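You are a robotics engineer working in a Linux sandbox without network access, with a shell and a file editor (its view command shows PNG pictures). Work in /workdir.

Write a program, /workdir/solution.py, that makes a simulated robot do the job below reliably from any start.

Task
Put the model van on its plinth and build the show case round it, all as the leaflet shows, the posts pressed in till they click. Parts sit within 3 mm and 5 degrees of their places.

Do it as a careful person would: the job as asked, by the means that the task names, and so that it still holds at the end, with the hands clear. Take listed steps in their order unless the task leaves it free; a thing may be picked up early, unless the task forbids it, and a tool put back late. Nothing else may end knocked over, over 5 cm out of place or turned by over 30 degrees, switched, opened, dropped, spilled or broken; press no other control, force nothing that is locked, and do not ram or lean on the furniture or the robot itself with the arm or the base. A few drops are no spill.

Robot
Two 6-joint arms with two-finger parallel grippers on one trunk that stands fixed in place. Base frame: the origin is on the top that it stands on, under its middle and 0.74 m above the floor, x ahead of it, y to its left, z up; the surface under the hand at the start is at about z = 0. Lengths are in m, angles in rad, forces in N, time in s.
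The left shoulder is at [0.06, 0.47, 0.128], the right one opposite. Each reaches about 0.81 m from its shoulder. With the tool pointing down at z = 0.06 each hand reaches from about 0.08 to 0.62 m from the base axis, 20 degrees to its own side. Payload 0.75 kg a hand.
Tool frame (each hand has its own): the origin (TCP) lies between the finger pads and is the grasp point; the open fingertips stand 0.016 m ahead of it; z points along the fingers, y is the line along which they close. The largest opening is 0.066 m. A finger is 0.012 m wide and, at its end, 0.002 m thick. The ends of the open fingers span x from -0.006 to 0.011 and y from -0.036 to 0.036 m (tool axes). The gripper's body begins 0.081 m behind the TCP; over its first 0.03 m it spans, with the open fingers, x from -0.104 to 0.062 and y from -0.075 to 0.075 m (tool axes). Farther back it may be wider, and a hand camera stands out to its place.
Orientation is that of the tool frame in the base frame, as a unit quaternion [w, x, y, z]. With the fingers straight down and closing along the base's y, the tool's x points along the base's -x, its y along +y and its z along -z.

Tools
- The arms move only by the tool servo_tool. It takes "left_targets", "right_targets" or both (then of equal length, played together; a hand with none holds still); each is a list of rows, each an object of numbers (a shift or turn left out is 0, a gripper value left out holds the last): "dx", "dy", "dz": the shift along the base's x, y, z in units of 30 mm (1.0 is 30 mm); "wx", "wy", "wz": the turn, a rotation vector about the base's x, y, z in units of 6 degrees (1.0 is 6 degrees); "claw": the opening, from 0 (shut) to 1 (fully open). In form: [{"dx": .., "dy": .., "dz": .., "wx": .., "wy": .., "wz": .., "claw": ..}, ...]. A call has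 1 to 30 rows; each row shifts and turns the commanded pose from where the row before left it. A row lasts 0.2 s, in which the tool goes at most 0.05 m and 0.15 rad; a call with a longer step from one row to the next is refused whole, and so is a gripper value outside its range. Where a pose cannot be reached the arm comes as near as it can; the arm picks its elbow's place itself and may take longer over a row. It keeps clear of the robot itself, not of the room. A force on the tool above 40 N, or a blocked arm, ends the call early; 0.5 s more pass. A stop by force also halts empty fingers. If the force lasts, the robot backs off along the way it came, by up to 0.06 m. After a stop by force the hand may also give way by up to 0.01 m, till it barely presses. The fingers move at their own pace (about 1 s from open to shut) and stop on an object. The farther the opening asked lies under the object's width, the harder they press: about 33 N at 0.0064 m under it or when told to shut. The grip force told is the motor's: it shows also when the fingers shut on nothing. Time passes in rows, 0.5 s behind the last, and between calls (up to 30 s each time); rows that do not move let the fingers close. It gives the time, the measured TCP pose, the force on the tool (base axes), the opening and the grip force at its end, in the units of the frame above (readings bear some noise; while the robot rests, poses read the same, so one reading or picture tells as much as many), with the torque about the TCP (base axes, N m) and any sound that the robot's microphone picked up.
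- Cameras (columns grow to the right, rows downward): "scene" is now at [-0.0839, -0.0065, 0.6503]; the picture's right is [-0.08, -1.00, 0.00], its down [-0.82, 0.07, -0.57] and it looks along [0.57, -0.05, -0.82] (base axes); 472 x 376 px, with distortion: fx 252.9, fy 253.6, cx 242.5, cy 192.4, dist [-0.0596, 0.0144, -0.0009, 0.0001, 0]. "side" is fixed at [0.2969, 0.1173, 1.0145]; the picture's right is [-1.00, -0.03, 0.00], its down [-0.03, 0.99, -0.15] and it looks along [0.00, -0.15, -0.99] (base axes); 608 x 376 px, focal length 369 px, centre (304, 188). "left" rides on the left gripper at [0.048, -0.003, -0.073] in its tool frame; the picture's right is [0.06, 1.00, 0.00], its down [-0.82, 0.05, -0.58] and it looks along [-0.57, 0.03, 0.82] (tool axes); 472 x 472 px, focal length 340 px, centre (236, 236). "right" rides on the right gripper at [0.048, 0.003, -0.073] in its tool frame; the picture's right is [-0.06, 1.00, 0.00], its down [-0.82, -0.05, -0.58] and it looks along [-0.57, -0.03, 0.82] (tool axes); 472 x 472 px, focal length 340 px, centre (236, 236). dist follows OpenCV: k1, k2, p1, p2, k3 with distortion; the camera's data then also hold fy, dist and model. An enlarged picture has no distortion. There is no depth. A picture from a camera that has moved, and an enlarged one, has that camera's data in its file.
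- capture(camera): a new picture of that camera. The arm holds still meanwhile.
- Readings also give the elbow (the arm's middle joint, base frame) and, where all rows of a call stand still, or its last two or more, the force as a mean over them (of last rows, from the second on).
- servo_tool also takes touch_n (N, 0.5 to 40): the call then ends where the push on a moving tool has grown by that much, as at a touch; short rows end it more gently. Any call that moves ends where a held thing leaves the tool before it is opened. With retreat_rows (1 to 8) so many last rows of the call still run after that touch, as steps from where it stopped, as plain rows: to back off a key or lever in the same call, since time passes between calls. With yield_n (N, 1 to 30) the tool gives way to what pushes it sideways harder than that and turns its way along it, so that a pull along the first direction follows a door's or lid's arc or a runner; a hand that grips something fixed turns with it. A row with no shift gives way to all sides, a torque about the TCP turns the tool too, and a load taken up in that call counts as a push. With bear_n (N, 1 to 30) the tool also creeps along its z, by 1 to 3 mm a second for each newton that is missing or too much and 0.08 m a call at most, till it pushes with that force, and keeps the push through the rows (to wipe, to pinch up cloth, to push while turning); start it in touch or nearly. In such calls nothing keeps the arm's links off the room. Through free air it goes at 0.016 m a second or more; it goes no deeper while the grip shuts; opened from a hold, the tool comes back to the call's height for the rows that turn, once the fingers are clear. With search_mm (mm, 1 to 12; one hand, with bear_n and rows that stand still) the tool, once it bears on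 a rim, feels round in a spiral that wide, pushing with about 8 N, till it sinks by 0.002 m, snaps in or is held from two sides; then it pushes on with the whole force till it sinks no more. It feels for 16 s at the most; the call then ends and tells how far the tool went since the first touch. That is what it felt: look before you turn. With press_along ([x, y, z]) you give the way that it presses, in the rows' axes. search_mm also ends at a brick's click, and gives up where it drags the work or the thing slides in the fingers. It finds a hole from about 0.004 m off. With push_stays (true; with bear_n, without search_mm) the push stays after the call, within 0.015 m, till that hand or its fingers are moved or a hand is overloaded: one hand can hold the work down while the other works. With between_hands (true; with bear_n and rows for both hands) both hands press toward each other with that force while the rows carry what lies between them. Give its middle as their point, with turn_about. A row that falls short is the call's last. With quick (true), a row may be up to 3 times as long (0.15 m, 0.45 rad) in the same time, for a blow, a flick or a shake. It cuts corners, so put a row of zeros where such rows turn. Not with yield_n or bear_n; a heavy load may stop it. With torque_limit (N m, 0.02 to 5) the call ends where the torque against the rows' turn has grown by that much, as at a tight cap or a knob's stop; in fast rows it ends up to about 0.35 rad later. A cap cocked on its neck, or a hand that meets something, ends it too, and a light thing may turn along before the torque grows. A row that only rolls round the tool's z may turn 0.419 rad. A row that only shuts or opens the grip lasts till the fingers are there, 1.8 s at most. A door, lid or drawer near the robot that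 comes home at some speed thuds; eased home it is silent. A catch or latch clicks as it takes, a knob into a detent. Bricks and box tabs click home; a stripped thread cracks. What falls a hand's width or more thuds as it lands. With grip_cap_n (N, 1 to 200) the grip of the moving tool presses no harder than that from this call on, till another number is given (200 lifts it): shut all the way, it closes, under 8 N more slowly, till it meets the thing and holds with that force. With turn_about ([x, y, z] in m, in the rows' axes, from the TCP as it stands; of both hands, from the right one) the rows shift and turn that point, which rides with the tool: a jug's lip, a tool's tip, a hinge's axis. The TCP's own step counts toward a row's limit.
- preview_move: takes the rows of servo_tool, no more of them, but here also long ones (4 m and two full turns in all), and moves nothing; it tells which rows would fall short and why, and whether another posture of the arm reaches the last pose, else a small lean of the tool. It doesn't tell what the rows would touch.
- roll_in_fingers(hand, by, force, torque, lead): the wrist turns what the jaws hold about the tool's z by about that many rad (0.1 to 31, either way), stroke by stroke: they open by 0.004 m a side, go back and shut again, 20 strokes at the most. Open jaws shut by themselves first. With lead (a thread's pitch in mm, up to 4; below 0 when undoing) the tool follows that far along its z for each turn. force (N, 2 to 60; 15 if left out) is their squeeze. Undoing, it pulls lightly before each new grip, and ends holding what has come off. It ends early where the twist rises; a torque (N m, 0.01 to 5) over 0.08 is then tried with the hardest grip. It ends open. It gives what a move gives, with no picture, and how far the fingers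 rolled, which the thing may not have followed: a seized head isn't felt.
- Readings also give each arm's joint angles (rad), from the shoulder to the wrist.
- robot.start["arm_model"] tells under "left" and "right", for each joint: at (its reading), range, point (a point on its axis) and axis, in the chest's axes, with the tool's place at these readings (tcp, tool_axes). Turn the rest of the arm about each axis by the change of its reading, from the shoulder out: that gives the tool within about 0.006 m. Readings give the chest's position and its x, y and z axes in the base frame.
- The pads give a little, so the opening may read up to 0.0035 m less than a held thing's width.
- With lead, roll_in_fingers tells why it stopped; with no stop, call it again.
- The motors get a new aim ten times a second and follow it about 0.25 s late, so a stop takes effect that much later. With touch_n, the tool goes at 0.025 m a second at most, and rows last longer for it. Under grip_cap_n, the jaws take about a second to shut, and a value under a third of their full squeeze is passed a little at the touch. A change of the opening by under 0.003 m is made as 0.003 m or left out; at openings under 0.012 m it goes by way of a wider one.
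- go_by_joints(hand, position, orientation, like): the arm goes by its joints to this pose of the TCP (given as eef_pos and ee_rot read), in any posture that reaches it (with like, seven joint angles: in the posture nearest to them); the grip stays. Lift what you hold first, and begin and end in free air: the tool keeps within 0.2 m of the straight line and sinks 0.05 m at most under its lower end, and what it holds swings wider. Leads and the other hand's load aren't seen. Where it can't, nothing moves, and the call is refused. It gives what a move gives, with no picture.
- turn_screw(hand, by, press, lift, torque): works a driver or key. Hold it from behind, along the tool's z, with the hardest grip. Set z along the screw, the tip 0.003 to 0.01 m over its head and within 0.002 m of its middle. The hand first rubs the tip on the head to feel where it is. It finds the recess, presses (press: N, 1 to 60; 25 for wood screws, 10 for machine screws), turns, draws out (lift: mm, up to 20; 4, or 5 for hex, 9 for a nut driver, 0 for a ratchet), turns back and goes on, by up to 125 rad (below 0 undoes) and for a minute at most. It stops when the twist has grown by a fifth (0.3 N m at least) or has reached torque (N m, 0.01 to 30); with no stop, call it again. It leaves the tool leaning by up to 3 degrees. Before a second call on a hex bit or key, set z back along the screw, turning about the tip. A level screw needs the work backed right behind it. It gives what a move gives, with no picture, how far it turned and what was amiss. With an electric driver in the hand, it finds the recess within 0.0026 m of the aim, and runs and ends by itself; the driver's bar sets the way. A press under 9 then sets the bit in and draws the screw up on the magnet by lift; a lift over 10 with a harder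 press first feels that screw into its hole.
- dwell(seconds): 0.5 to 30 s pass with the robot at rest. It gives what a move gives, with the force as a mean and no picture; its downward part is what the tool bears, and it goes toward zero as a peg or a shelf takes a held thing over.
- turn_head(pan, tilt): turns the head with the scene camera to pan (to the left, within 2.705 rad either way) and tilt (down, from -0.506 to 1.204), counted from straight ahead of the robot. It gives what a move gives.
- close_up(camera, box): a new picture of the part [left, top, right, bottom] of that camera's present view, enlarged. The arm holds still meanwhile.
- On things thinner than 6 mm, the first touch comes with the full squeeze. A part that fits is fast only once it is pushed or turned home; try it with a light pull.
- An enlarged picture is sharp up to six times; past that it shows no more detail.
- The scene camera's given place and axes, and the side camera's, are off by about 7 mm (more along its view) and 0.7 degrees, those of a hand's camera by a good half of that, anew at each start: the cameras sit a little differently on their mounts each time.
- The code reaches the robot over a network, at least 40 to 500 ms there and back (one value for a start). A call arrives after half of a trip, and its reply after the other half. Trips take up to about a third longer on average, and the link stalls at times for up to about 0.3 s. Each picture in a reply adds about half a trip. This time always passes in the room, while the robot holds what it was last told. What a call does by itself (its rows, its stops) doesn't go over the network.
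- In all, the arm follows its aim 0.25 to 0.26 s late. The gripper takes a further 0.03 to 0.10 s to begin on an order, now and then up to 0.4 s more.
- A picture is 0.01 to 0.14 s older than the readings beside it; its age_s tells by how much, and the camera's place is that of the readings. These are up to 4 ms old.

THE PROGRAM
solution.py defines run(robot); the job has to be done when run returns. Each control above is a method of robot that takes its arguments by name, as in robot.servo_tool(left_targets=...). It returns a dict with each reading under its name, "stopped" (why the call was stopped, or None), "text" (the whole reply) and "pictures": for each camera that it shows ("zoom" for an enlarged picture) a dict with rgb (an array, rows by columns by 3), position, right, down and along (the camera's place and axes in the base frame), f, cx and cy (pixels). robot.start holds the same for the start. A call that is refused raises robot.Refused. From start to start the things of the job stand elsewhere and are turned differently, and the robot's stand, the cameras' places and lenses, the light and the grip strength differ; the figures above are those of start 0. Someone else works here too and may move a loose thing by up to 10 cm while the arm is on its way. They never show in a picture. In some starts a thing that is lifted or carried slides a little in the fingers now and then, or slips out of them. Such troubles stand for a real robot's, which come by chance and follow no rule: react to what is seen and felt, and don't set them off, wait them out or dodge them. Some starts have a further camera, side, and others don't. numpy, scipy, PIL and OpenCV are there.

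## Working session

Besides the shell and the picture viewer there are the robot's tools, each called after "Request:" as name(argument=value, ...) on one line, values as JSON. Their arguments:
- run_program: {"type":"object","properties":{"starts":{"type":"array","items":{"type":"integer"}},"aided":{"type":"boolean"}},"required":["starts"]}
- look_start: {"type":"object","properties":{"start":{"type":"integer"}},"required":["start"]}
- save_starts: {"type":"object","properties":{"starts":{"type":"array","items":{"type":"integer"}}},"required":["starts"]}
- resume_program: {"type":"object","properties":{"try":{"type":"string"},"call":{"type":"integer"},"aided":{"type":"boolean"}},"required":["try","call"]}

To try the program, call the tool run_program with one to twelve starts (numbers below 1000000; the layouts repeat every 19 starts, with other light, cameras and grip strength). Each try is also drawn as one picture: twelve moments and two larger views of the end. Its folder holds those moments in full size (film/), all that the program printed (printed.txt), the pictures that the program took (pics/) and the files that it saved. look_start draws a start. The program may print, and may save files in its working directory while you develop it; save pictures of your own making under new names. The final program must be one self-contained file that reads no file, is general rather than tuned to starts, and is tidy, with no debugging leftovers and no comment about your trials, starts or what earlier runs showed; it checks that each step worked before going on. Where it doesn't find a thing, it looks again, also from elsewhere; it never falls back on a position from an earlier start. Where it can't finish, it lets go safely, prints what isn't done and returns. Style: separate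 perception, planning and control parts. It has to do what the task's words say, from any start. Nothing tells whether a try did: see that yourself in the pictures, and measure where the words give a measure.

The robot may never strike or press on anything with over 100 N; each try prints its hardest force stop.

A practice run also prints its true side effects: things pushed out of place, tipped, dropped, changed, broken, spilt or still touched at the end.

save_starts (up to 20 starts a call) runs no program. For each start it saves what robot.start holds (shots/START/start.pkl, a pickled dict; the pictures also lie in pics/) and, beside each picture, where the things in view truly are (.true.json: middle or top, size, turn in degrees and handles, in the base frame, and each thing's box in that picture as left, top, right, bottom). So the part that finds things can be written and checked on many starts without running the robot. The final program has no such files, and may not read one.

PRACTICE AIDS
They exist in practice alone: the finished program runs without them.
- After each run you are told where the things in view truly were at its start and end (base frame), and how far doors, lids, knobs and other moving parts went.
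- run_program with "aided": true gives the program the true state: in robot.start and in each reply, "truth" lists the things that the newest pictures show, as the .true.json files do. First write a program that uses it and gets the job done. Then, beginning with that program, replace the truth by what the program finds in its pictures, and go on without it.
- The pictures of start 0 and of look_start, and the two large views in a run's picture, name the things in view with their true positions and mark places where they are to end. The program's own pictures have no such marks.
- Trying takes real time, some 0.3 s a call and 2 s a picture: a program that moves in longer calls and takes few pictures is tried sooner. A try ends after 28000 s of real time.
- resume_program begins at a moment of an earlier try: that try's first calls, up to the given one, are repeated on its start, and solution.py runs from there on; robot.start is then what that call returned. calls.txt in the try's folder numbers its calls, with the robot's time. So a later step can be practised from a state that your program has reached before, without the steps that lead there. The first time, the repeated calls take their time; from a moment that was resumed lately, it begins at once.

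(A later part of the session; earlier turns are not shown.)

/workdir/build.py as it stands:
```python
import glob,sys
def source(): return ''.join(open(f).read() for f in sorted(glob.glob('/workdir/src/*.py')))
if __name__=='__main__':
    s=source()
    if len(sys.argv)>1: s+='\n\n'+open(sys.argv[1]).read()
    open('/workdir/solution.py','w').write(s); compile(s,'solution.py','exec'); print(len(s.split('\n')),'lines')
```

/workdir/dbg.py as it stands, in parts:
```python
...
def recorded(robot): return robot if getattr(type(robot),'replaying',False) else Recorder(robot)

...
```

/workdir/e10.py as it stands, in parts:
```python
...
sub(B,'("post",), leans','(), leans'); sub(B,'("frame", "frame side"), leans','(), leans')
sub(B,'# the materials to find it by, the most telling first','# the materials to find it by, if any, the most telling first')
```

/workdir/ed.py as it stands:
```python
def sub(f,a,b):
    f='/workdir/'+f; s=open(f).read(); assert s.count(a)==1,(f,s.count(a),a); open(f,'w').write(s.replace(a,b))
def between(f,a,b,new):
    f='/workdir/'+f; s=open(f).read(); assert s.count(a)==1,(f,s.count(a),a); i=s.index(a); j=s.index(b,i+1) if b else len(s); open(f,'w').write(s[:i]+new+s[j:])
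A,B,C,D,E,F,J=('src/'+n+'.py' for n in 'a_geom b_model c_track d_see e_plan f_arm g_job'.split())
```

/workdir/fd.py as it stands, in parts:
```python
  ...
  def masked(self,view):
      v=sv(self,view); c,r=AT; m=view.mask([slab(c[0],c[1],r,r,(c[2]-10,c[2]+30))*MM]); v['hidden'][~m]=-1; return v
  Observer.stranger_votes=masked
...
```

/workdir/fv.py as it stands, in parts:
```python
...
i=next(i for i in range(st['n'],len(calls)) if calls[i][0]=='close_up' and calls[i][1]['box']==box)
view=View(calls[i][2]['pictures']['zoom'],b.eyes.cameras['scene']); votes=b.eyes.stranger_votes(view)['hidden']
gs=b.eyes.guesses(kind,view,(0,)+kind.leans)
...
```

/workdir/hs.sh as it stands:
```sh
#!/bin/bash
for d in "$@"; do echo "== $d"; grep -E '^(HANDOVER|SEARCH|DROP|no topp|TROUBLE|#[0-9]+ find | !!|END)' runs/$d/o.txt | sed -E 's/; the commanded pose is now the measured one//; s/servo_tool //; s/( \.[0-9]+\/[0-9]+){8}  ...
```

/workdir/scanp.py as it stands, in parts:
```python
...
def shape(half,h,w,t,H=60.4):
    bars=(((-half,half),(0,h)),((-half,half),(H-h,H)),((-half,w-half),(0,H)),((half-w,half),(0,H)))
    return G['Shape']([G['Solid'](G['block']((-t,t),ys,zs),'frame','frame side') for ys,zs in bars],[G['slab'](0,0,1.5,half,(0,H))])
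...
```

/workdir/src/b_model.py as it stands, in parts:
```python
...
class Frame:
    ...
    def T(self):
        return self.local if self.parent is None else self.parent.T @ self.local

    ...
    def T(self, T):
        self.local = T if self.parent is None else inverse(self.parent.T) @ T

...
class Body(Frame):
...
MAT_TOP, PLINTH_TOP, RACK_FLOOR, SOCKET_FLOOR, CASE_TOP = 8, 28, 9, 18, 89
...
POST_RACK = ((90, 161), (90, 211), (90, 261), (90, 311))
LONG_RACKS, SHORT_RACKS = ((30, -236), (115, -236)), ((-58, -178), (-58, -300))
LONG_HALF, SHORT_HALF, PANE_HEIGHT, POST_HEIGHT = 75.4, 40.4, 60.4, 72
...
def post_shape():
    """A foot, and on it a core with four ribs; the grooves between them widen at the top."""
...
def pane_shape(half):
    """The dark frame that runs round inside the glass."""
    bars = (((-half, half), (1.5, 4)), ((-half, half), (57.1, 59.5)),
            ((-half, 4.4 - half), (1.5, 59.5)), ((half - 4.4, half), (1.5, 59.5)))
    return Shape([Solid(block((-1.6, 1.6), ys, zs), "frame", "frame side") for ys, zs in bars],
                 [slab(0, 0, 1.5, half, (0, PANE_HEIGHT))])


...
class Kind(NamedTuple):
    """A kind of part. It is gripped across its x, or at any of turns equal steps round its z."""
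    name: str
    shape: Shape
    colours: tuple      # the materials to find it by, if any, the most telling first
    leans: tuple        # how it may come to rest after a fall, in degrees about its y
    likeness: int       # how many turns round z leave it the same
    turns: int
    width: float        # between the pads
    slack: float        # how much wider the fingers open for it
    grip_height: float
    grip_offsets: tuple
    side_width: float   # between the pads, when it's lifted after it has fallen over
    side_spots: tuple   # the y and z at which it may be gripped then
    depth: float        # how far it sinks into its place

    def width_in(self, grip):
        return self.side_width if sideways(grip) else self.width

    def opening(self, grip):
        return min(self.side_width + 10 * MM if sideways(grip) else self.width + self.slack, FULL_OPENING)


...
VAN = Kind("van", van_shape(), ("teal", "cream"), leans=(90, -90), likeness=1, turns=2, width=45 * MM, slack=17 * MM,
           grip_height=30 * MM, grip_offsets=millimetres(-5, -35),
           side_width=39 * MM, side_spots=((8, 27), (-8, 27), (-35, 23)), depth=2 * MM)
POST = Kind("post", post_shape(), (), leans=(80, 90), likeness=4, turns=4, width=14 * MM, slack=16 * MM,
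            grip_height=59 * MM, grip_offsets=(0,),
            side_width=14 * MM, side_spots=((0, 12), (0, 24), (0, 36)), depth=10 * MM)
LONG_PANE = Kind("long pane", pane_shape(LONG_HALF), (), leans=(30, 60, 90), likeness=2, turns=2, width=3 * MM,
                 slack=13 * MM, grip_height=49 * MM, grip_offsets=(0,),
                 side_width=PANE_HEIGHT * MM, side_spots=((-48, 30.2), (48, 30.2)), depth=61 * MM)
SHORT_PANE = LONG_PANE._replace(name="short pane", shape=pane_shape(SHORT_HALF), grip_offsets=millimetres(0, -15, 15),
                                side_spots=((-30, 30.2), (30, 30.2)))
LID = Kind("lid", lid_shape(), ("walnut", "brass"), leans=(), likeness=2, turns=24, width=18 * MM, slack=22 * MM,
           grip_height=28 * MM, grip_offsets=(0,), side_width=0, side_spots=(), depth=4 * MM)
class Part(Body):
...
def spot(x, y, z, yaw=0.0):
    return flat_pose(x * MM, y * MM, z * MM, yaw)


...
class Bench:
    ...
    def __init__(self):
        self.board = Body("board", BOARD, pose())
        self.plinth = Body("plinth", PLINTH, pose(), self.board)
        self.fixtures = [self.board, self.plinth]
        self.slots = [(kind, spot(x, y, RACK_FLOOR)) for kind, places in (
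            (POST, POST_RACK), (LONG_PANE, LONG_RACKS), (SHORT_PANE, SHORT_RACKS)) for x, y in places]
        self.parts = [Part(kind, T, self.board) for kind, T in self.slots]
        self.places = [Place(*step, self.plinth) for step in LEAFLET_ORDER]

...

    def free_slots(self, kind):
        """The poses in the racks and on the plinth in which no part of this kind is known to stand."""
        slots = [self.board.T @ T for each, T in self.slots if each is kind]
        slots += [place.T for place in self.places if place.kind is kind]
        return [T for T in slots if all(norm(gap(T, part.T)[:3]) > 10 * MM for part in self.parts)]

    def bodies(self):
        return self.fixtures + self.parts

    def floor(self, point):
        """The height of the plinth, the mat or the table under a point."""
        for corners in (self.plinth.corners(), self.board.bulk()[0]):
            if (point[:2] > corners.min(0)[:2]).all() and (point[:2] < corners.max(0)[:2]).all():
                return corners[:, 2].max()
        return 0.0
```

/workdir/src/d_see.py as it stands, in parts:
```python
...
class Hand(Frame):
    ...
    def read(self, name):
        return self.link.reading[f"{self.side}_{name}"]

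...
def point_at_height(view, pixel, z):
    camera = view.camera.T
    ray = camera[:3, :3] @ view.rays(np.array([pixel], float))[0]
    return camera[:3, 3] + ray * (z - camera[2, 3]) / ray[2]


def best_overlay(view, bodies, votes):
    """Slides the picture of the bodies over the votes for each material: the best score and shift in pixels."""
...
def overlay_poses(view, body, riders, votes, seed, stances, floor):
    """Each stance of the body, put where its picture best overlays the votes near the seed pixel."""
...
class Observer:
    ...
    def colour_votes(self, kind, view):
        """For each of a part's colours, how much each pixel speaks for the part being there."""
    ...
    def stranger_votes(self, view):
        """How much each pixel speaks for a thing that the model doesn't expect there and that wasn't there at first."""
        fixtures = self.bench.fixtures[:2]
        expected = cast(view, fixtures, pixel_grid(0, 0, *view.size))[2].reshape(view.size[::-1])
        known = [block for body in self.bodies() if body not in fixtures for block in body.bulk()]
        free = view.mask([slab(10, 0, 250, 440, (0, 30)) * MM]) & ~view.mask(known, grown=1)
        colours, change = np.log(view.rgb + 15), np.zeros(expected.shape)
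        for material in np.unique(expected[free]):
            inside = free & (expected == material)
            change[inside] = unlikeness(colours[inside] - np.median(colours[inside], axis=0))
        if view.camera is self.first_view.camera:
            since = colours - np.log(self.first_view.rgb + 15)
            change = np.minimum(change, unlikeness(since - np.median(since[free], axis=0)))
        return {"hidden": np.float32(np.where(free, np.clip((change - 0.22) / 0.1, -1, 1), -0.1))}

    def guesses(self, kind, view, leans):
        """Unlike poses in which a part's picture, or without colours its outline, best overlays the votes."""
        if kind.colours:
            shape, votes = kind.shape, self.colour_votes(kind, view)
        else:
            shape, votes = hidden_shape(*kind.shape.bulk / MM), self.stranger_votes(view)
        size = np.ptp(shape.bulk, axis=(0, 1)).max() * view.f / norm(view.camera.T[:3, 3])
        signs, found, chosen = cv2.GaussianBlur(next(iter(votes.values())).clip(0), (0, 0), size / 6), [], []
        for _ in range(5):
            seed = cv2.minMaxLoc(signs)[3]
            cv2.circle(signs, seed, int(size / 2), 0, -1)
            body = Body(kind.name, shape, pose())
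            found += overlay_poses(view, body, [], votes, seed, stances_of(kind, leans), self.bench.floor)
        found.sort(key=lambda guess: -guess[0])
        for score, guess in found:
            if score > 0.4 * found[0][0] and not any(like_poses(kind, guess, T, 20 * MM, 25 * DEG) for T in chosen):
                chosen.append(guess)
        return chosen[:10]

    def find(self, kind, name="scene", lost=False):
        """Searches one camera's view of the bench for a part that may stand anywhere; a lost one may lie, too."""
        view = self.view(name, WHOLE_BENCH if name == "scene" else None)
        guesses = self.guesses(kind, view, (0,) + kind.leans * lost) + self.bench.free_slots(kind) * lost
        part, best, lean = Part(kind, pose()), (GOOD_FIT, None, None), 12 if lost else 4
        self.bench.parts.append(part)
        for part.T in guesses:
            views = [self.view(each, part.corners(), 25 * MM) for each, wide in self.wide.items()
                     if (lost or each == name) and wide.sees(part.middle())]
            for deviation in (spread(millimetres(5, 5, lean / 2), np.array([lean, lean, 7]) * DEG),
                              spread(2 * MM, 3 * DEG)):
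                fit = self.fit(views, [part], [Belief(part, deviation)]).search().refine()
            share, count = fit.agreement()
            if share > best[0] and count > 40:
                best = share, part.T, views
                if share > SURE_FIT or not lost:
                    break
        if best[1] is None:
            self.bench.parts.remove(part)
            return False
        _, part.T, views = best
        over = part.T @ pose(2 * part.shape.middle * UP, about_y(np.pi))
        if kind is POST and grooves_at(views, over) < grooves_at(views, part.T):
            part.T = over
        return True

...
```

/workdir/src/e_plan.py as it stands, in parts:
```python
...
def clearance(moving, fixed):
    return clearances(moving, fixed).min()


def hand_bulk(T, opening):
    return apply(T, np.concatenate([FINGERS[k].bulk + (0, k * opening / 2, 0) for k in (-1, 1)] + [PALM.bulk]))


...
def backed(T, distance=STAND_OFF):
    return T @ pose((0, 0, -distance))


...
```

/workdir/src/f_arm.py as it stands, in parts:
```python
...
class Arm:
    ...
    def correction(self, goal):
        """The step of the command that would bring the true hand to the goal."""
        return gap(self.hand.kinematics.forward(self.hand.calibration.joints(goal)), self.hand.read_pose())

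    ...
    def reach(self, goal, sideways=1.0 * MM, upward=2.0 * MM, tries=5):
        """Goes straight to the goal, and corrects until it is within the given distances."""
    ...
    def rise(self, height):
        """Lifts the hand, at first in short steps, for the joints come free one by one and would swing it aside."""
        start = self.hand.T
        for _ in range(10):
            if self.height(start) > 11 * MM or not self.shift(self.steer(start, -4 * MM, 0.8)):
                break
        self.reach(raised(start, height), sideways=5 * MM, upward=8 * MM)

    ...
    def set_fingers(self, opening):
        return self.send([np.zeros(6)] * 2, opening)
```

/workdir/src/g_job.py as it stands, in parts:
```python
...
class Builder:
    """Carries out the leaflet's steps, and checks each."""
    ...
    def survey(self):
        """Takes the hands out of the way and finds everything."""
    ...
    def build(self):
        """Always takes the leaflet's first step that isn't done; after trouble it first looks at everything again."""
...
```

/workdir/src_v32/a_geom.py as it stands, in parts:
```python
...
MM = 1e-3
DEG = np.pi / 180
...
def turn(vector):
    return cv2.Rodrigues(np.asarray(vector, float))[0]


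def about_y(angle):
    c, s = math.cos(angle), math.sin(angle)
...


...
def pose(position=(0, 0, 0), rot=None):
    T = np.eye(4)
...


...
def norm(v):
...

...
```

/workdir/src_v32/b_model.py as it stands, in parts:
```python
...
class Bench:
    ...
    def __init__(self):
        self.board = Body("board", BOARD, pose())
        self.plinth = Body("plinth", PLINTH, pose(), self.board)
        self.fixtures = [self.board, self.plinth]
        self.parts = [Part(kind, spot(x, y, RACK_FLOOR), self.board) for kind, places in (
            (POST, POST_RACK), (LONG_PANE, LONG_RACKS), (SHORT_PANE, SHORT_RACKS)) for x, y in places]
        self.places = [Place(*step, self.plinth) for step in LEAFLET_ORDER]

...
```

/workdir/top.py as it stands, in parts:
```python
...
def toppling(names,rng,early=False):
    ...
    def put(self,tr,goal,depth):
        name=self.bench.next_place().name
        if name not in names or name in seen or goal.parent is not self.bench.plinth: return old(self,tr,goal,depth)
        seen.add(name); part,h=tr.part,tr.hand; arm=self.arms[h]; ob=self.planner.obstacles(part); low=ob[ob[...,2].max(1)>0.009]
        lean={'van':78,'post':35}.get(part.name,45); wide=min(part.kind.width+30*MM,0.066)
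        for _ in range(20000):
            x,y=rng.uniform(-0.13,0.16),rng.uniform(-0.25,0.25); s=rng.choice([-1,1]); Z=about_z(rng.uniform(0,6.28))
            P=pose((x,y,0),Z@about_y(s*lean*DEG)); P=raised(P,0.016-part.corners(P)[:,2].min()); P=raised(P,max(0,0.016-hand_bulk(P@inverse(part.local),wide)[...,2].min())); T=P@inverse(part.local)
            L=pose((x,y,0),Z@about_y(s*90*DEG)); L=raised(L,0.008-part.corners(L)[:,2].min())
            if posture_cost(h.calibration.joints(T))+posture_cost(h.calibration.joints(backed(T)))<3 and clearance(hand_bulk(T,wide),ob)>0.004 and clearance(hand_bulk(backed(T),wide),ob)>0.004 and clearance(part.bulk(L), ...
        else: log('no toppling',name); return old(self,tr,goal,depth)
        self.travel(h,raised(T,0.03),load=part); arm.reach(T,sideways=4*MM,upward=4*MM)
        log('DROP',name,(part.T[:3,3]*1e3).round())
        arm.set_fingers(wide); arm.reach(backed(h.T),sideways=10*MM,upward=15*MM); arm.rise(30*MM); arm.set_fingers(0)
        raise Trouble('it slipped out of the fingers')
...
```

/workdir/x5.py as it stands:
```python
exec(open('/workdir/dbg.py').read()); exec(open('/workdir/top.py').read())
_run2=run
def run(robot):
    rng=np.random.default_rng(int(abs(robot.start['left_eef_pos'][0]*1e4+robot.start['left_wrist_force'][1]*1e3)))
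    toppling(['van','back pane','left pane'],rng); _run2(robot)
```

View /tmp/v.png

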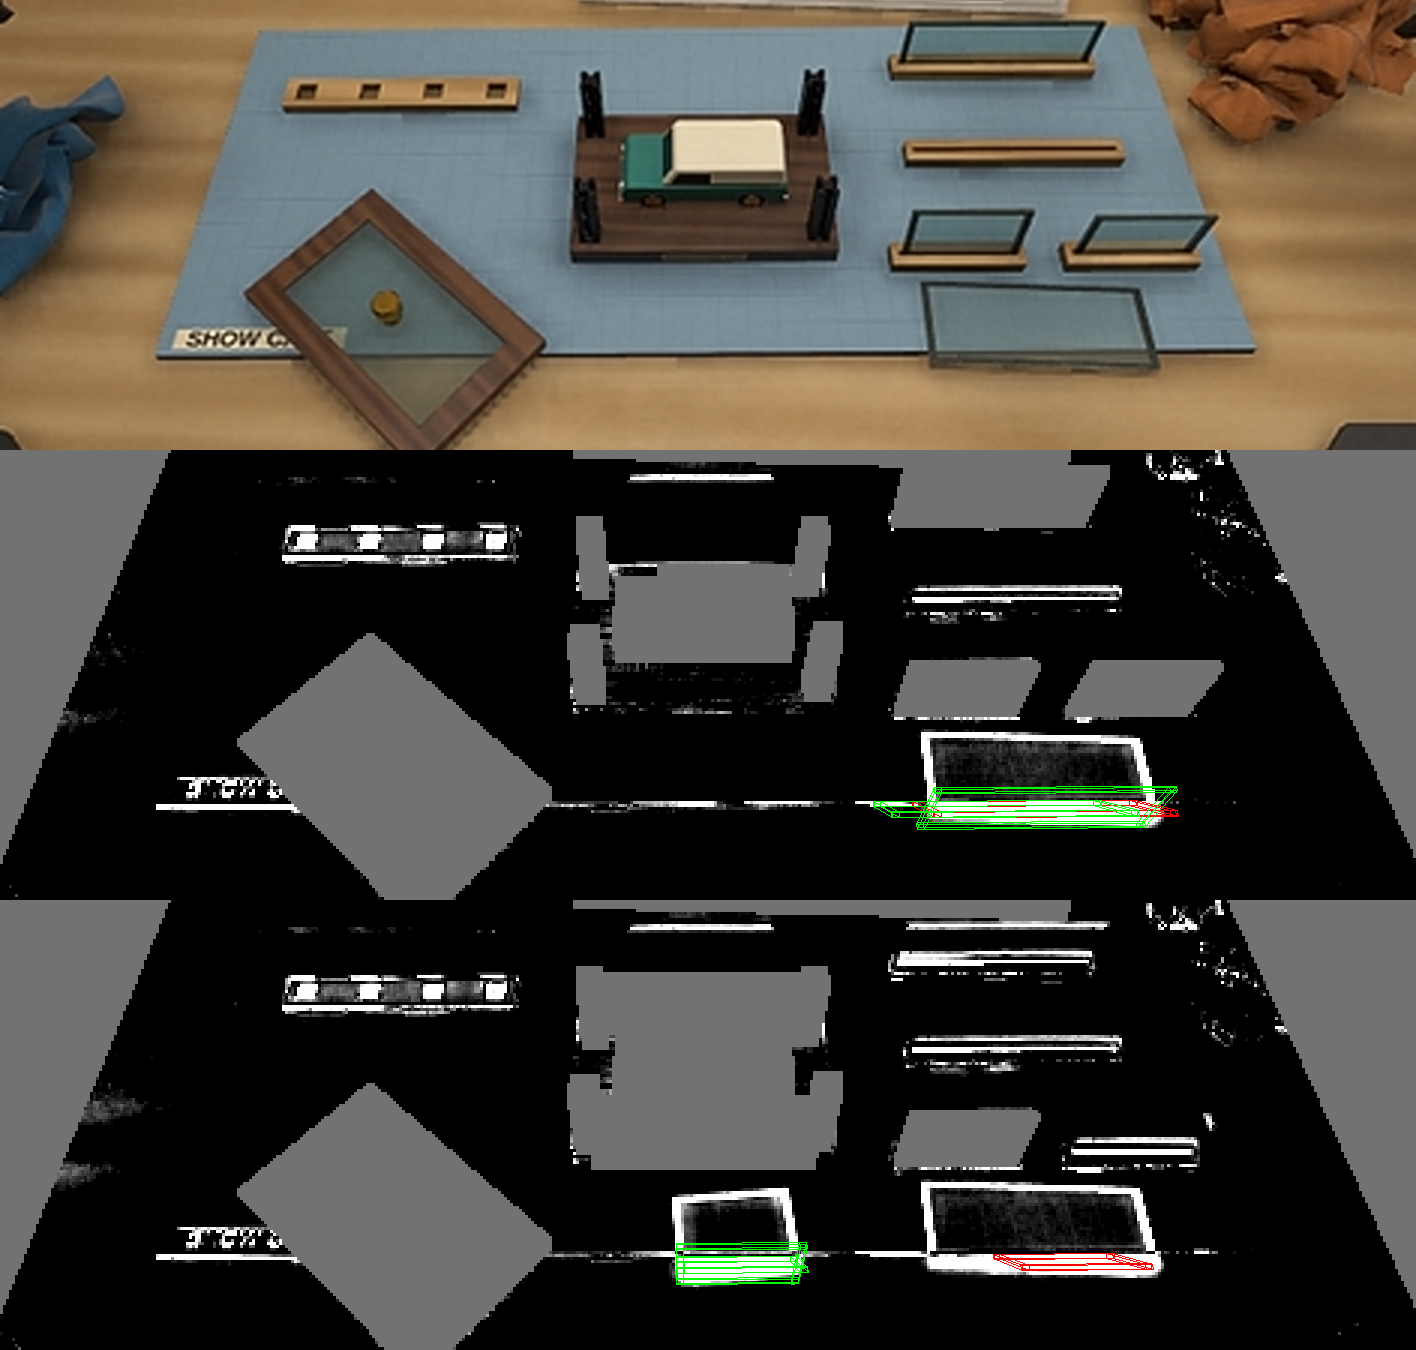

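```bash
cd /workdir && cat > /tmp/e1.py <<'EOF'
from ed import *
sub(B,'POST = Kind("post", post_shape(), (), leans=(80, 90), likeness=4, turns=4, width=14 * MM, slack=16 * MM,\n            grip_height','POST = Kind("post", post_shape(), ("post",), leans=(80, 90), likeness=4, turns=4, width=14 * MM, slack=16 * MM,\n            grip_height')
sub(B,'''pane_shape(LONG_HALF), (), leans=(30, 60, 90), likeness=2, turns=2, width=3 * MM,
                 slack=13 * MM,''','''pane_shape(LONG_HALF), ("frame", "frame side"), leans=(30, 55, 75, 90), likeness=2,
                 turns=2, width=3 * MM, slack=13 * MM,''')
sub(B,'# the materials to find it by, if any, the most telling first','# the materials to find it by, the most telling first')
between(B,'        self.slots = [','        self.places = [Place','''        self.parts = [Part(kind, spot(x, y, RACK_FLOOR), self.board) for kind, places in (
            (POST, POST_RACK), (LONG_PANE, LONG_RACKS), (SHORT_PANE, SHORT_RACKS)) for x, y in places]
''')
between(B,'    def free_slots','    def bodies','')
sub(D,'''        return {"hidden": np.float32(np.where(free, np.clip((change - 0.22) / 0.1, -1, 1), -0.1))}''',
'''        votes = cv2.dilate(np.float32(np.clip((change - 0.25) / 0.1, -1, 1)), np.ones((2, 2)))
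        return np.where(free, votes, np.float32(-0.4))''')
between(D,'''        """Unlike poses in which a part's picture, or''','        signs, found, chosen','''        """Unlike poses in which a part's picture best overlays the votes; dark parts have no telling colour."""
        votes = self.colour_votes(kind, view) if kind in (VAN, LID) else dict.fromkeys(
            kind.colours, self.stranger_votes(view))
        size = np.ptp(kind.shape.bulk, axis=(0, 1)).max() * view.f / norm(view.camera.T[:3, 3])
''')
sub(D,'body = Body(kind.name, shape, pose())\n            found += overlay_poses(view, body, [], votes,','found += overlay_poses(view, Part(kind, pose()), [], votes,')
sub(D,' + self.bench.free_slots(kind) * lost','')
EOF
PYTHONPATH=/workdir:$PYTHONPATH python /tmp/e1.py && sed -i "s/stranger_votes(view)\['hidden'\]/stranger_votes(view)/" fv.py && sed -i "s/v\['hidden'\]\[~m\]=-1/v[~m]=-1/; /free_slots/d" fd.py && python fv.py 035_start106 61 'long pane' | head -4; python fv.py 035_start106 88 'short pane' | head -4;  python fv.py 035_start105 55 'long pane' | head -4; python fv.py 035_start105 67 'short pane' | head -4; python fd.py | cut -c1-150
```

```text
0 [-104. -230.    2.] [1. 0. 0.]
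1 [-103. -226.    9.] [-1.   0.   0.3]
2 [-139. -206.   27.] [-0.5  0.   0.9]
3 [-116. -221.   27.] [0.5 0.  0.9]
0 [-111.  -21.    9.] [-1.   0.   0.3]
1 [-109.  -22.    2.] [1. 0. 0.]
2 [-121.  -20.   27.] [0.5 0.1 0.9]
3 [-141. -240.   27.] [-0.5  0.   0.9]
0 [-100.   56.    2.] [1. 0. 0.]
1 [-139.   52.   27.] [-0.5  0.   0.9]
2 [-114.   55.   27.] [0.5 0.  0.9]
3 [-103.   56.    9.] [-1.   0.   0.3]
0 [-114.   84.   27.] [0.5 0.  0.9]
1 [-142.   79.   27.] [-0.5  0.   0.9]
2 [-102.   89.    1.] [1. 0. 0.]
3 [-104.   86.    9.] [-1.   0.   0.3]
027_start117 post (429, 329, 21) err [ 5.5  1.7 -5.4] lean 109 z [ 0.1  0.9 -0.3] 0.50 0.61 0.65 0.36 0.71 0.28 0.34 0.21 0.47 0.36 3s
027_start117 post (369, 225, 15) err [-0.5 -0.3  0.3] lean 90 z [-1.   0.2  0. ] 0.80 0.87 0.65 0.61 0.88 0.61 0.38 0.32 0.60 0.39 6s
027_start117 post (361, 133, 15) err [ 0.3 -0.1  0.4] lean 90 z [-0.7  0.7  0. ] 0.67 0.73 0.72 0.50 3s
027_start117 post (453, 59, 15) err [ 1.  -0.2  0.4] lean 90 z [ 0.7 -0.7  0. ] 0.84 0.74 0.75 0.53 0.54 0.48 0.68 6s
027_start117 long pane (330, -258, 16) err [ 0.8 -0.4 -0.2] lean 103 z [-1.  -0.  -0.2] 0.79 0.31 0.78 0.80 0.54 0.28 0.26 0.43 0.28 0.23 9s
027_start117 long pane (409, -149, 20) err [2.  0.3 0.3] lean 68 z [-0.9  0.3  0.4] 0.67 0.51 0.36 0.37 0.43 0.55 0.34 0.35 0.26 0.66 10s
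027_start117 short pane (248, -179, 17) err [ 0.9 -0.5  0.3] lean 103 z [-1.   0.1 -0.2] 0.74 0.74 0.61 0.75 0.26 0.32 0.36 0.32 0.74 0.33 10s
027_start117 short pane (371, -302, 24) err [ 0.6  0.2 -0.3] lean 81 z [-0.8 -0.6  0.2] 0.89 0.41 0.89 0.89 0.44 0.17 0.35 0.35 0.36 0.45 6s
028_start116 post (422, 256, 26) err [ 4.1  3.  -9.1] lean 77 z [-0.1  1.   0.2] 0.73 0.67 0.62 0.31 0.32 0.34 0.29 0.46 0.44 0.36 3s
028_start116 post (368, 105, 29) err [  1.5   0.7 -11.5] lean 90 z [-1.  -0.1 -0. ] 0.57 0.57 0.63 0.39 0.35 0.33 0.39 0.62 0.39 0.51 7s
028_start116 post (376, 109, 15) err [-8.  -4.6 13.8] lean 90 z [-1.  -0.1  0. ] 0.55 0.52 0.64 0.41 0.38 0.36 0.33 0.85 0.49 0.52 7s
028_start116 post (426, -47, 15) err [ 0.9 -1.  -0.5] lean 89 z [0.3 0.9 0. ] 0.84 0.67 0.39 0.84 0.37 0.32 0.48 0.56 0.19 0.42 6s
028_start116 long pane (368, -305, 40) err [-0.3 -0.6 -0.3] lean 0 z [-0.  0.  1.] 0.86 0.85 0.39 0.35 0.44 0.79 0.21 0.21 0.23 0.36 8s
028_start116 long pane (453, -308, 46) err [ 0.2 -0.6 -0.7] lean 4 z [0.  0.1 1. ] 0.73 0.36 0.32 0.73 0.41 0.34 6s
028_start116 short pane (261, -79, 24) err [ 2.1 -1.7 -0. ] lean 87 z [0.2 1.  0.1] 0.67 0.72 0.73 0.71 0.36 0.49 0.51 0.30 0.34 0.52 9s
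028_start116 short pane (327, -294, 39) err [ 1.  -0.4 -1.3] lean 0 z [0. 0. 1.] 0.78 0.50 0.24 0.44 0.71 0.54 0.30 0.28 0.78 0.38 7s
029_start112 post (396, 310, 22) err [ 0.1  0.1 -0.9] lean 100 z [-0.7  0.7 -0.2] 0.82 0.91 1s
029_start112 post (458, 180, 22) err [-29.8  10.4  22.5] lean 1 z [ 0. -0.  1.] 0.73 0.75 0.56 0.43 0.37 0.50 0.82 0.42 0.48 0.31 6s
029_start112 post (427, 191, 45) err [ 1.2 -0.6 -0.5] lean 1 z [ 0. -0.  1.] 0.43 0.80 0.74 0.46 0.83 0.48 0.46 0.35 0.26 0.46 7s
029_start112 post (310, -84, 64) NOT FOUND 0.55 0.48 0.30 0.27 0.25 0.36 0.32 0.59 0.23 0.48
029_start112 long pane (424, -175, 27) err [ 0.2 -1.  -0.5] lean 54 z [0.8 0.  0.6] 0.81 0.44 0.40 0.37 0.29 0.38 0.29 0.30 0.81 0.50 9s
029_start112 long pane (388, -94, 30) err [ 0.7 -1.  -0.8] lean 90 z [-1. -0. -0.] 0.91 3s
029_start112 short pane (280, -199, 40) err [ 45.6  -1.4 -38.9] lean 78 z [-0.   1.   0.2] 0.32 0.70 0.35 0.51 0.71 0.41 0.27 0.31 0.37 0.34 8s
029_start112 short pane (332, -145, 17) err [ 1.1 -0.7 -0.5] lean 75 z [-0.   1.   0.3] 0.71 0.40 0.31 0.36 0.33 0.70 0.20 0.51 0.24 0.43 9s
```

```bash
cd /workdir && cat > /tmp/e1.py <<'EOF'
from ed import *
between(D,'''    found = []
    for rot in stances:
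        lowest''','def slide_over','''    def resting(rot, pixel):
        middle = rot @ body.shape.middle
        height = middle[2] - (body.shape.bulk @ rot[2]).min()
        level = floor(point_at_height(view, pixel, MAT_TOP * MM + height))
        return pose(point_at_height(view, pixel, level + height) - middle, rot)

    found = []
    for rot in stances:
        body.T = resting(rot, seed)
        score, shift = best_overlay(view, [body] + riders, votes)
        found.append((score, resting(rot, seed + shift)))
    return found


''')
EOF
PYTHONPATH=/workdir:$PYTHONPATH python /tmp/e1.py && python fv.py 035_start106 61 'long pane' | head -2 && sed -i "s/'van':78/'van':100/" top.py && python build.py x5.py
```

```text
0 [-108. -227.   10.] [1. 0. 0.]
1 [-107. -223.   17.] [-1.   0.   0.3]
2068 lines
```

Request:
run_program(starts=[105,106])

```text
start 105: the program ran to its end; ended at 1479 s after 1183 calls; force stops 0; side effects: none; picture: runs/036_start105/film.png
truly, at the start (base frame, m): model van middle [0.442, -0.074, 0.032], turned -82.0 degrees; long pane middle [0.368, -0.256, 0.04], turned -90.0 degrees; short pane middle [0.28, -0.198, 0.04], turned -90.0 degrees; long pane middle [0.453, -0.256, 0.04], turned -90.0 degrees; short pane middle [0.28, -0.32, 0.04], turned -90.0 degrees; case lid middle [0.229, 0.248, 0.023], turned 45.0 degrees; corner post middle [0.428, 0.291, 0.045], turned -90.0 degrees; corner post middle [0.428, 0.241, 0.045], turned -90.0 degrees; corner post middle [0.428, 0.191, 0.045], turned -90.0 degrees; corner post middle [0.428, 0.141, 0.045], turned -90.0 degrees; model plinth middle [0.338, -0.02, 0.018], turned -90.0 degrees; case board middle [0.358, -0.02, 0.011], turned -90.0 degrees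; case leaflet middle [0.631, -0.054, 0.133], turned -90.0 degrees; orange t-shirt middle [0.531, -0.502, 0.044], its own corners (two of the hem, then the upper outer ends) [[0.523, -0.408, 0.003], [0.549, -0.512, 0.002], [0.402, -0.421, 0.012], [0.59, -0.433, 0.001]], the middle of its top edge [0.499, -0.612, 0.005], 12% lying open; polishing cloth middle [0.315, 0.507, 0.019], its own corners [[0.46, 0.467, 0.001], [0.338, 0.456, 0.001], [0.221, 0.608, 0.018], [0.314, 0.469, 0.042]], 23% lying open
truly, at the end (base frame, m): model van middle [0.338, -0.019, 0.049], turned -90.0 degrees; long pane middle [0.383, -0.02, 0.059], turned -90.0 degrees; short pane middle [0.338, -0.1, 0.059], turned 180.0 degrees; long pane middle [0.292, -0.02, 0.059], turned -90.0 degrees; short pane middle [0.338, 0.059, 0.059], turned 180.0 degrees; case lid middle [0.338, -0.02, 0.099], turned 90.0 degrees; corner post middle [0.383, -0.1, 0.054], turned -90.0 degrees; corner post middle [0.383, 0.06, 0.054], turned -90.0 degrees; corner post middle [0.293, 0.06, 0.054], turned -90.0 degrees; corner post middle [0.293, -0.1, 0.054], turned -90.0 degrees; polishing cloth middle [0.315, 0.507, 0.019], its own corners [[0.46, 0.467, 0.001], [0.338, 0.456, 0.001], [0.221, 0.608, 0.018], [0.314, 0.469, 0.042]], 23% lying open; orange t-shirt middle [0.531, -0.502, 0.044], its own corners (two of the hem, then the upper outer ends) [[0.523, -0.408, 0.003], [0.549, -0.512, 0.002], [0.402, -0.421, 0.012], [0.59, -0.433, 0.001]], the middle of its top edge [0.499, -0.612, 0.005], 12% lying open
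van: it slipped out of the fingers; looking again
back pane: it slipped out of the fingers; looking again
left pane: it slipped out of the fingers; looking again
The show case is built.

start 106: the program ran to its end; ended at 1403 s after 1279 calls; force stops 0; side effects: none; picture: runs/036_start106/film.png
truly, at the start (base frame, m): model van middle [0.46, -0.02, 0.032], turned -87.0 degrees; long pane middle [0.368, -0.256, 0.04], turned -90.0 degrees; short pane middle [0.28, -0.198, 0.04], turned -90.0 degrees; long pane middle [0.453, -0.256, 0.04], turned -90.0 degrees; short pane middle [0.28, -0.32, 0.04], turned -90.0 degrees; case lid middle [0.236, 0.192, 0.023], turned -131.0 degrees; corner post middle [0.428, 0.291, 0.045], turned -90.0 degrees; corner post middle [0.428, 0.241, 0.045], turned -90.0 degrees; corner post middle [0.428, 0.191, 0.045], turned -90.0 degrees; corner post middle [0.428, 0.141, 0.045], turned -90.0 degrees; model plinth middle [0.338, -0.02, 0.018], turned -90.0 degrees; case board middle [0.358, -0.02, 0.011], turned -90.0 degrees; case leaflet middle [0.624, -0.13, 0.133], turned -92.0 degrees
truly, at the end (base frame, m): model van middle [0.337, -0.021, 0.049], turned -90.0 degrees; long pane middle [0.293, -0.02, 0.059], turned 90.0 degrees; short pane middle [0.338, -0.099, 0.059], turned -180.0 degrees; long pane middle [0.382, -0.02, 0.059], turned -90.0 degrees; short pane middle [0.338, 0.06, 0.059], turned 0.0 degrees; case lid middle [0.337, -0.019, 0.099], turned -90.0 degrees; corner post middle [0.382, -0.1, 0.054], turned -90.0 degrees; corner post middle [0.292, 0.06, 0.054], turned -90.0 degrees; corner post middle [0.382, 0.06, 0.054], turned -90.0 degrees; corner post middle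 [0.292, -0.1, 0.054], turned -90.0 degrees; polishing cloth middle [0.315, 0.507, 0.019], its own corners [[0.46, 0.467, 0.001], [0.338, 0.456, 0.001], [0.221, 0.608, 0.018], [0.314, 0.469, 0.042]], 23% lying open; orange t-shirt middle [0.531, -0.502, 0.044], its own corners (two of the hem, then the upper outer ends) [[0.523, -0.408, 0.003], [0.549, -0.512, 0.002], [0.402, -0.421, 0.012], [0.59, -0.433, 0.001]], the middle of its top edge [0.499, -0.612, 0.005], 12% lying open; case leaflet middle [0.624, -0.13, 0.133], turned -92.0 degrees
van: it slipped out of the fingers; looking again
back pane: it slipped out of the fingers; looking again
left pane: it slipped out of the fingers; looking again
left pane: it wasn't gripped; looking again
The show case is built.
```

```bash
cd /workdir; N=40 ./hs.sh 036_start105 036_start106 | grep -v '^ !! ;'; grep -h '!!' runs/036*/o.txt | grep -v snap | cut -c1-200; grep -B22 -A12 "TROUBLE in grasp" runs/036_start106/o.txt | cut -c1-160
```

```text
== 036_start105
DROP van [-103 -250 117]
TROUBLE in install it slipped out of the fingers ;van ;back right post
DROP back pane [-69 59 17]
TROUBLE in install it slipped out of the fingers
SEARCH long pane
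#56 find long pane True .. [-133.26 53.28 9.36 -3.27 89.71 3.24] 6.2s
HANDOVER left to right ;back pane
DROP left pane [-82 -9 17]
TROUBLE in install it slipped out of the fingers
SEARCH short pane
#71 find short pane True .91/960 .91/960 [-149.22 -18.6 9.74 -6.7 89.62 6.64] 2.3s
HANDOVER right to left ;left pane ;right pane ;front pane ;lid
== 036_start106
DROP van [-88 -123 116]
 !!
TROUBLE in install it slipped out of the fingers ;van ;back right post
DROP back pane [-77 -223 17]
TROUBLE in install it slipped out of the fingers
SEARCH long pane
#56 find long pane True .. [-77.79 -221.96 9.6 -127.15 0.31 127.19] 5.3s ;back pane
DROP left pane [-81 -14 16]
TROUBLE in install it slipped out of the fingers
SEARCH short pane
#68 find short pane True .. [-81.66 -14.78 9.41 123.14 8 -123.2] 8.6s
TROUBLE in grasp it wasn't gripped
TROUBLE in pick it wasn't gripped
TROUBLE in install it wasn't gripped
HANDOVER right to left ;left pane ;right pane
HANDOVER right to left ;front pane ;lid
 !! servo_tool t=68 None ["right hand out of reach, approached as far as the arm can: row 2 (row 2: the arm would meet the robot's body; short by 0.009 m and 0.0 rad)"]
 !! servo_tool t=69 None ["right hand out of reach, approached as far as the arm can: row 1 (row 1: the arm would meet the robot's body; short by 0.01 m and 0.0 rad)"]
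 !! servo_tool t=70 None ["right hand out of reach, approached as far as the arm can: row 1 (row 1: the arm would meet the robot's body; short by 0.009 m and 0.0 rad)"]
 !! servo_tool t=71 None ["right hand out of reach, approached as far as the arm can: row 1 (row 1: the arm would meet the robot's body; short by 0.01 m and 0.0 rad)"]
 !! servo_tool t=72 None ["right hand out of reach, approached as far as the arm can: row 1 (row 1: the arm would meet the robot's body; short by 0.01 m and 0.0 rad)"]
#68 find short pane True .84/789 .86/789 .83/773 .85/770 .39/672 .38/673 .45/715 .46/712 .26/765 .26/764 .75/241 .75/235 .64/205 .66/159 .74/784 .74/784 .29/577
AUDIT
#69 look t=870 True [B1.00/368 P1.00/261 l.98/262 r.91/379 *.93/436] l[0.1 -0.1 0 0 0 0] bd[-0.4 0.1 0] pl[-0.1 0.1 0.1] part[-0.1 0 0.1 0.1 0.1 0]
#70 look t=874 True [B1.00/368 P1.00/261 l.97/306 r.98/473 *.98/226] l[0 0 0 0 0 -0] bd[-0.4 0.1 0] pl[-0.2 0.1 0] part[-0.1 -0.1 0 -0.1 0.1 -0.1]
== saved audit at call 824
PICK short pane right cost 2.0 from [-82 -15 9] toolz [-0.37 0.78 -0.5]
 c825 r n24 cmd[-109.2 396 -170.5 -35.3 -3.2 15.3] did[-107.7 390.6 -172.6 -38.1 -4.7 10.1] F[-2 -7 1] op66.1 
#71 look t=885 True [r.92/81 *.91/125(3:3)] r[-0.6 0.2 -1 0.1 0.1 0.1] part[0 0.9 -1.8 -0.4 2.1 -0.5]
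 c828 r n4 cmd[1.3 3.6 -32.1 0 2.5 -1.1] did[-0.8 6 -27.8 0.1 2 -0.8] F[0 1 4] op66.1 
 c829 r n1 cmd[2.2 -2.5 0 -0.1 0.5 -0.2] did[3 -3.6 -4 -0.1 0.7 -0.4] F[2 6 4] op66.1 
#72 look t=889 True [r.99/14 *.78/202(3:3)] r[0.1 0.4 0.5 0.1 0 0] part[-0.1 0.3 1.4 -1.5 -0.1 -0.3]
 c832 r n1 cmd[-0.7 1.3 -8 -1.2 -0.2 -0.1] did[0.2 -1.5 -6.9 -1 -0.2 -0.1] F[-4 -14 -1] op66.1 
 c833 r n1 cmd[-0.9 2.5 -8 -0.3 -0.1 0] did[-2.2 1.7 -8.5 -0.8 0.1 -0.2] F[-5 -12 1] op66.1 
 c834 r n1 cmd[0.8 1.1 -8 0.3 -0.2 0.1] did[1.5 4.1 -4.6 1 -0.4 0] F[0 0 4] op66.1 
 c835 r n1 cmd[-0.4 -2.2 -7.2 -0.5 0.2 0.1] did[-0.6 -2 -8.7 -0.6 0.2 0] F[-2 -6 1] op66.1 
 c836 r n1 cmd[0 -0.6 -4.3 0 0 0.1] did[0 0.4 -2.8 0 0 0] F[1 2 4] op66.1 
 c837 r n1 cmd[0 -0.9 -3.4 0 0 0.1] did[0.5 -0.7 -3.6 -0.1 -0.2 0.3] F[1 2 4] op66.1 
 c838 r n1 cmd[-0.4 -0.3 -2.2 0.1 0.1 -0.1] did[-0.1 -0.1 -0.9 0.2 -0.1 -0.4] F[3 8 9] op65.8 
 c839 r n1 cmd[-0.3 -0.3 -2 -0.1 0.2 0.2] did[0 -0.1 -0.1 0.2 -0.1 0] F[2 5 12] op65.5 
 c840 r n1 cmd[-0.3 -0.2 -2 -0.3 0.2 0.2] did[0 -0.2 0.1 -0.1 0.1 0.4] F[-4 -12 9] op65.8 
 c841 r n1 cmd[0.8 0.4 5.3 0.7 -0.6 -0.4] did[0 0 0.1 0 0 0] F[-2 -6 5] op65.8 
 c842 r n2 cmd[0 0 0 0 0 0] did[4.8 0.4 6.1 1.2 -0.2 -0.1] F[2 1 14] op24.9 
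TROUBLE in grasp it wasn't gripped
TROUBLE in pick it wasn't gripped
TROUBLE in install it wasn't gripped
RECOVER
 c843 r n2 cmd[0 0 0 0 0 0] did[-0.7 2.1 7.9 0.5 -0.1 0.4] F[2 6 2] op66.1 
 c844 r n1 cmd[0 0 4 0 0 -0] did[-3.1 -2.5 -10.6 -1.3 0.3 -0.2] F[-1 -2 3] op66.1 
 c845 r n1 cmd[2.5 1.9 4 1 -0.2 0.1] did[-0.5 1.6 -0.5 0.3 -0.1 0.2] F[1 4 2] op66.1 
 c846 r n1 cmd[2.9 0.6 4 0.8 -0.2 -0.1] did[2.7 -0.5 -1 0.3 0 0.1] F[3 12 -0] op66.1 
 c847 r n1 cmd[0.7 1.1 4 0.5 -0.2 -0.1] did[0.2 -0.5 -0.2 0 0 -0.2] F[1 3 -6] op66.1 
 c848 r n1 cmd[0.5 1.5 4 0.5 -0.2 0.1] did[0.3 0.5 1.7 0.3 -0.1 0.1] F[3 9 -5] op66.1 
 c849 r n1 cmd[0.3 1 4 0.3 -0.2 0] did[0.3 0.5 3.1 0.1 -0.1 0] F[1 2 -8] op66.1 
 c850 r n1 cmd[0.1 0.6 4 0.3 -0.1 0] did[0.5 1 4.2 0.5 -0.1 0.1] F[2 6 -6] op66.1 
 c851 r n1 cmd[-0.3 -0.2 4 -0.1 0 -0.1] did[-0.1 -0.2 3.4 0 0 0] F[1 2 -7] op66.1 
```

```bash
cd /workdir && python - <<'EOF'
s=open('top.py').read()
s=s.replace("'van':100","'van':72").replace("arm.set_fingers(wide); arm.reach(backed(h.T),sideways=10*MM,upward=15*MM); arm.rise(30*MM)","arm.set_fingers(wide); arm.shift(arm.correction(backed(h.T,0.07)),pace=40*MM); arm.rise(30*MM)").replace("rng.uniform(-0.13,0.16)","rng.uniform(-0.08,0.16)")
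s=s.replace("P=pose((x,y,0),Z@about_y(s*lean*DEG));","P=pose((x,y,0),Z@about_y(s*lean*DEG)) if name!='van' else pose((x,y,0),Z@turn((rng.uniform(-.5,.5),0,0))@about_y(s*rng.uniform(70,95)*DEG));").replace("and clearance(hand_bulk(T,wide),ob)>0.004","and T[2,2]<-0.3 and clearance(hand_bulk(T,wide),ob)>0.004")
open('top.py','w').write(s)
EOF
cat > x6.py <<'EOF'
exec(open('/workdir/dbg.py').read()); exec(open('/workdir/top.py').read())
def run(robot):
    rng=np.random.default_rng(int(abs(robot.start['left_eef_pos'][0]*1e4+robot.start['left_wrist_force'][1]*1e3)))
    toppling(['van'],rng); b=Builder(recorded(robot)); b.survey(); del b.bench.places[1:]
    b.build()
EOF
python build.py x6.py
```

```text
2068 lines
```

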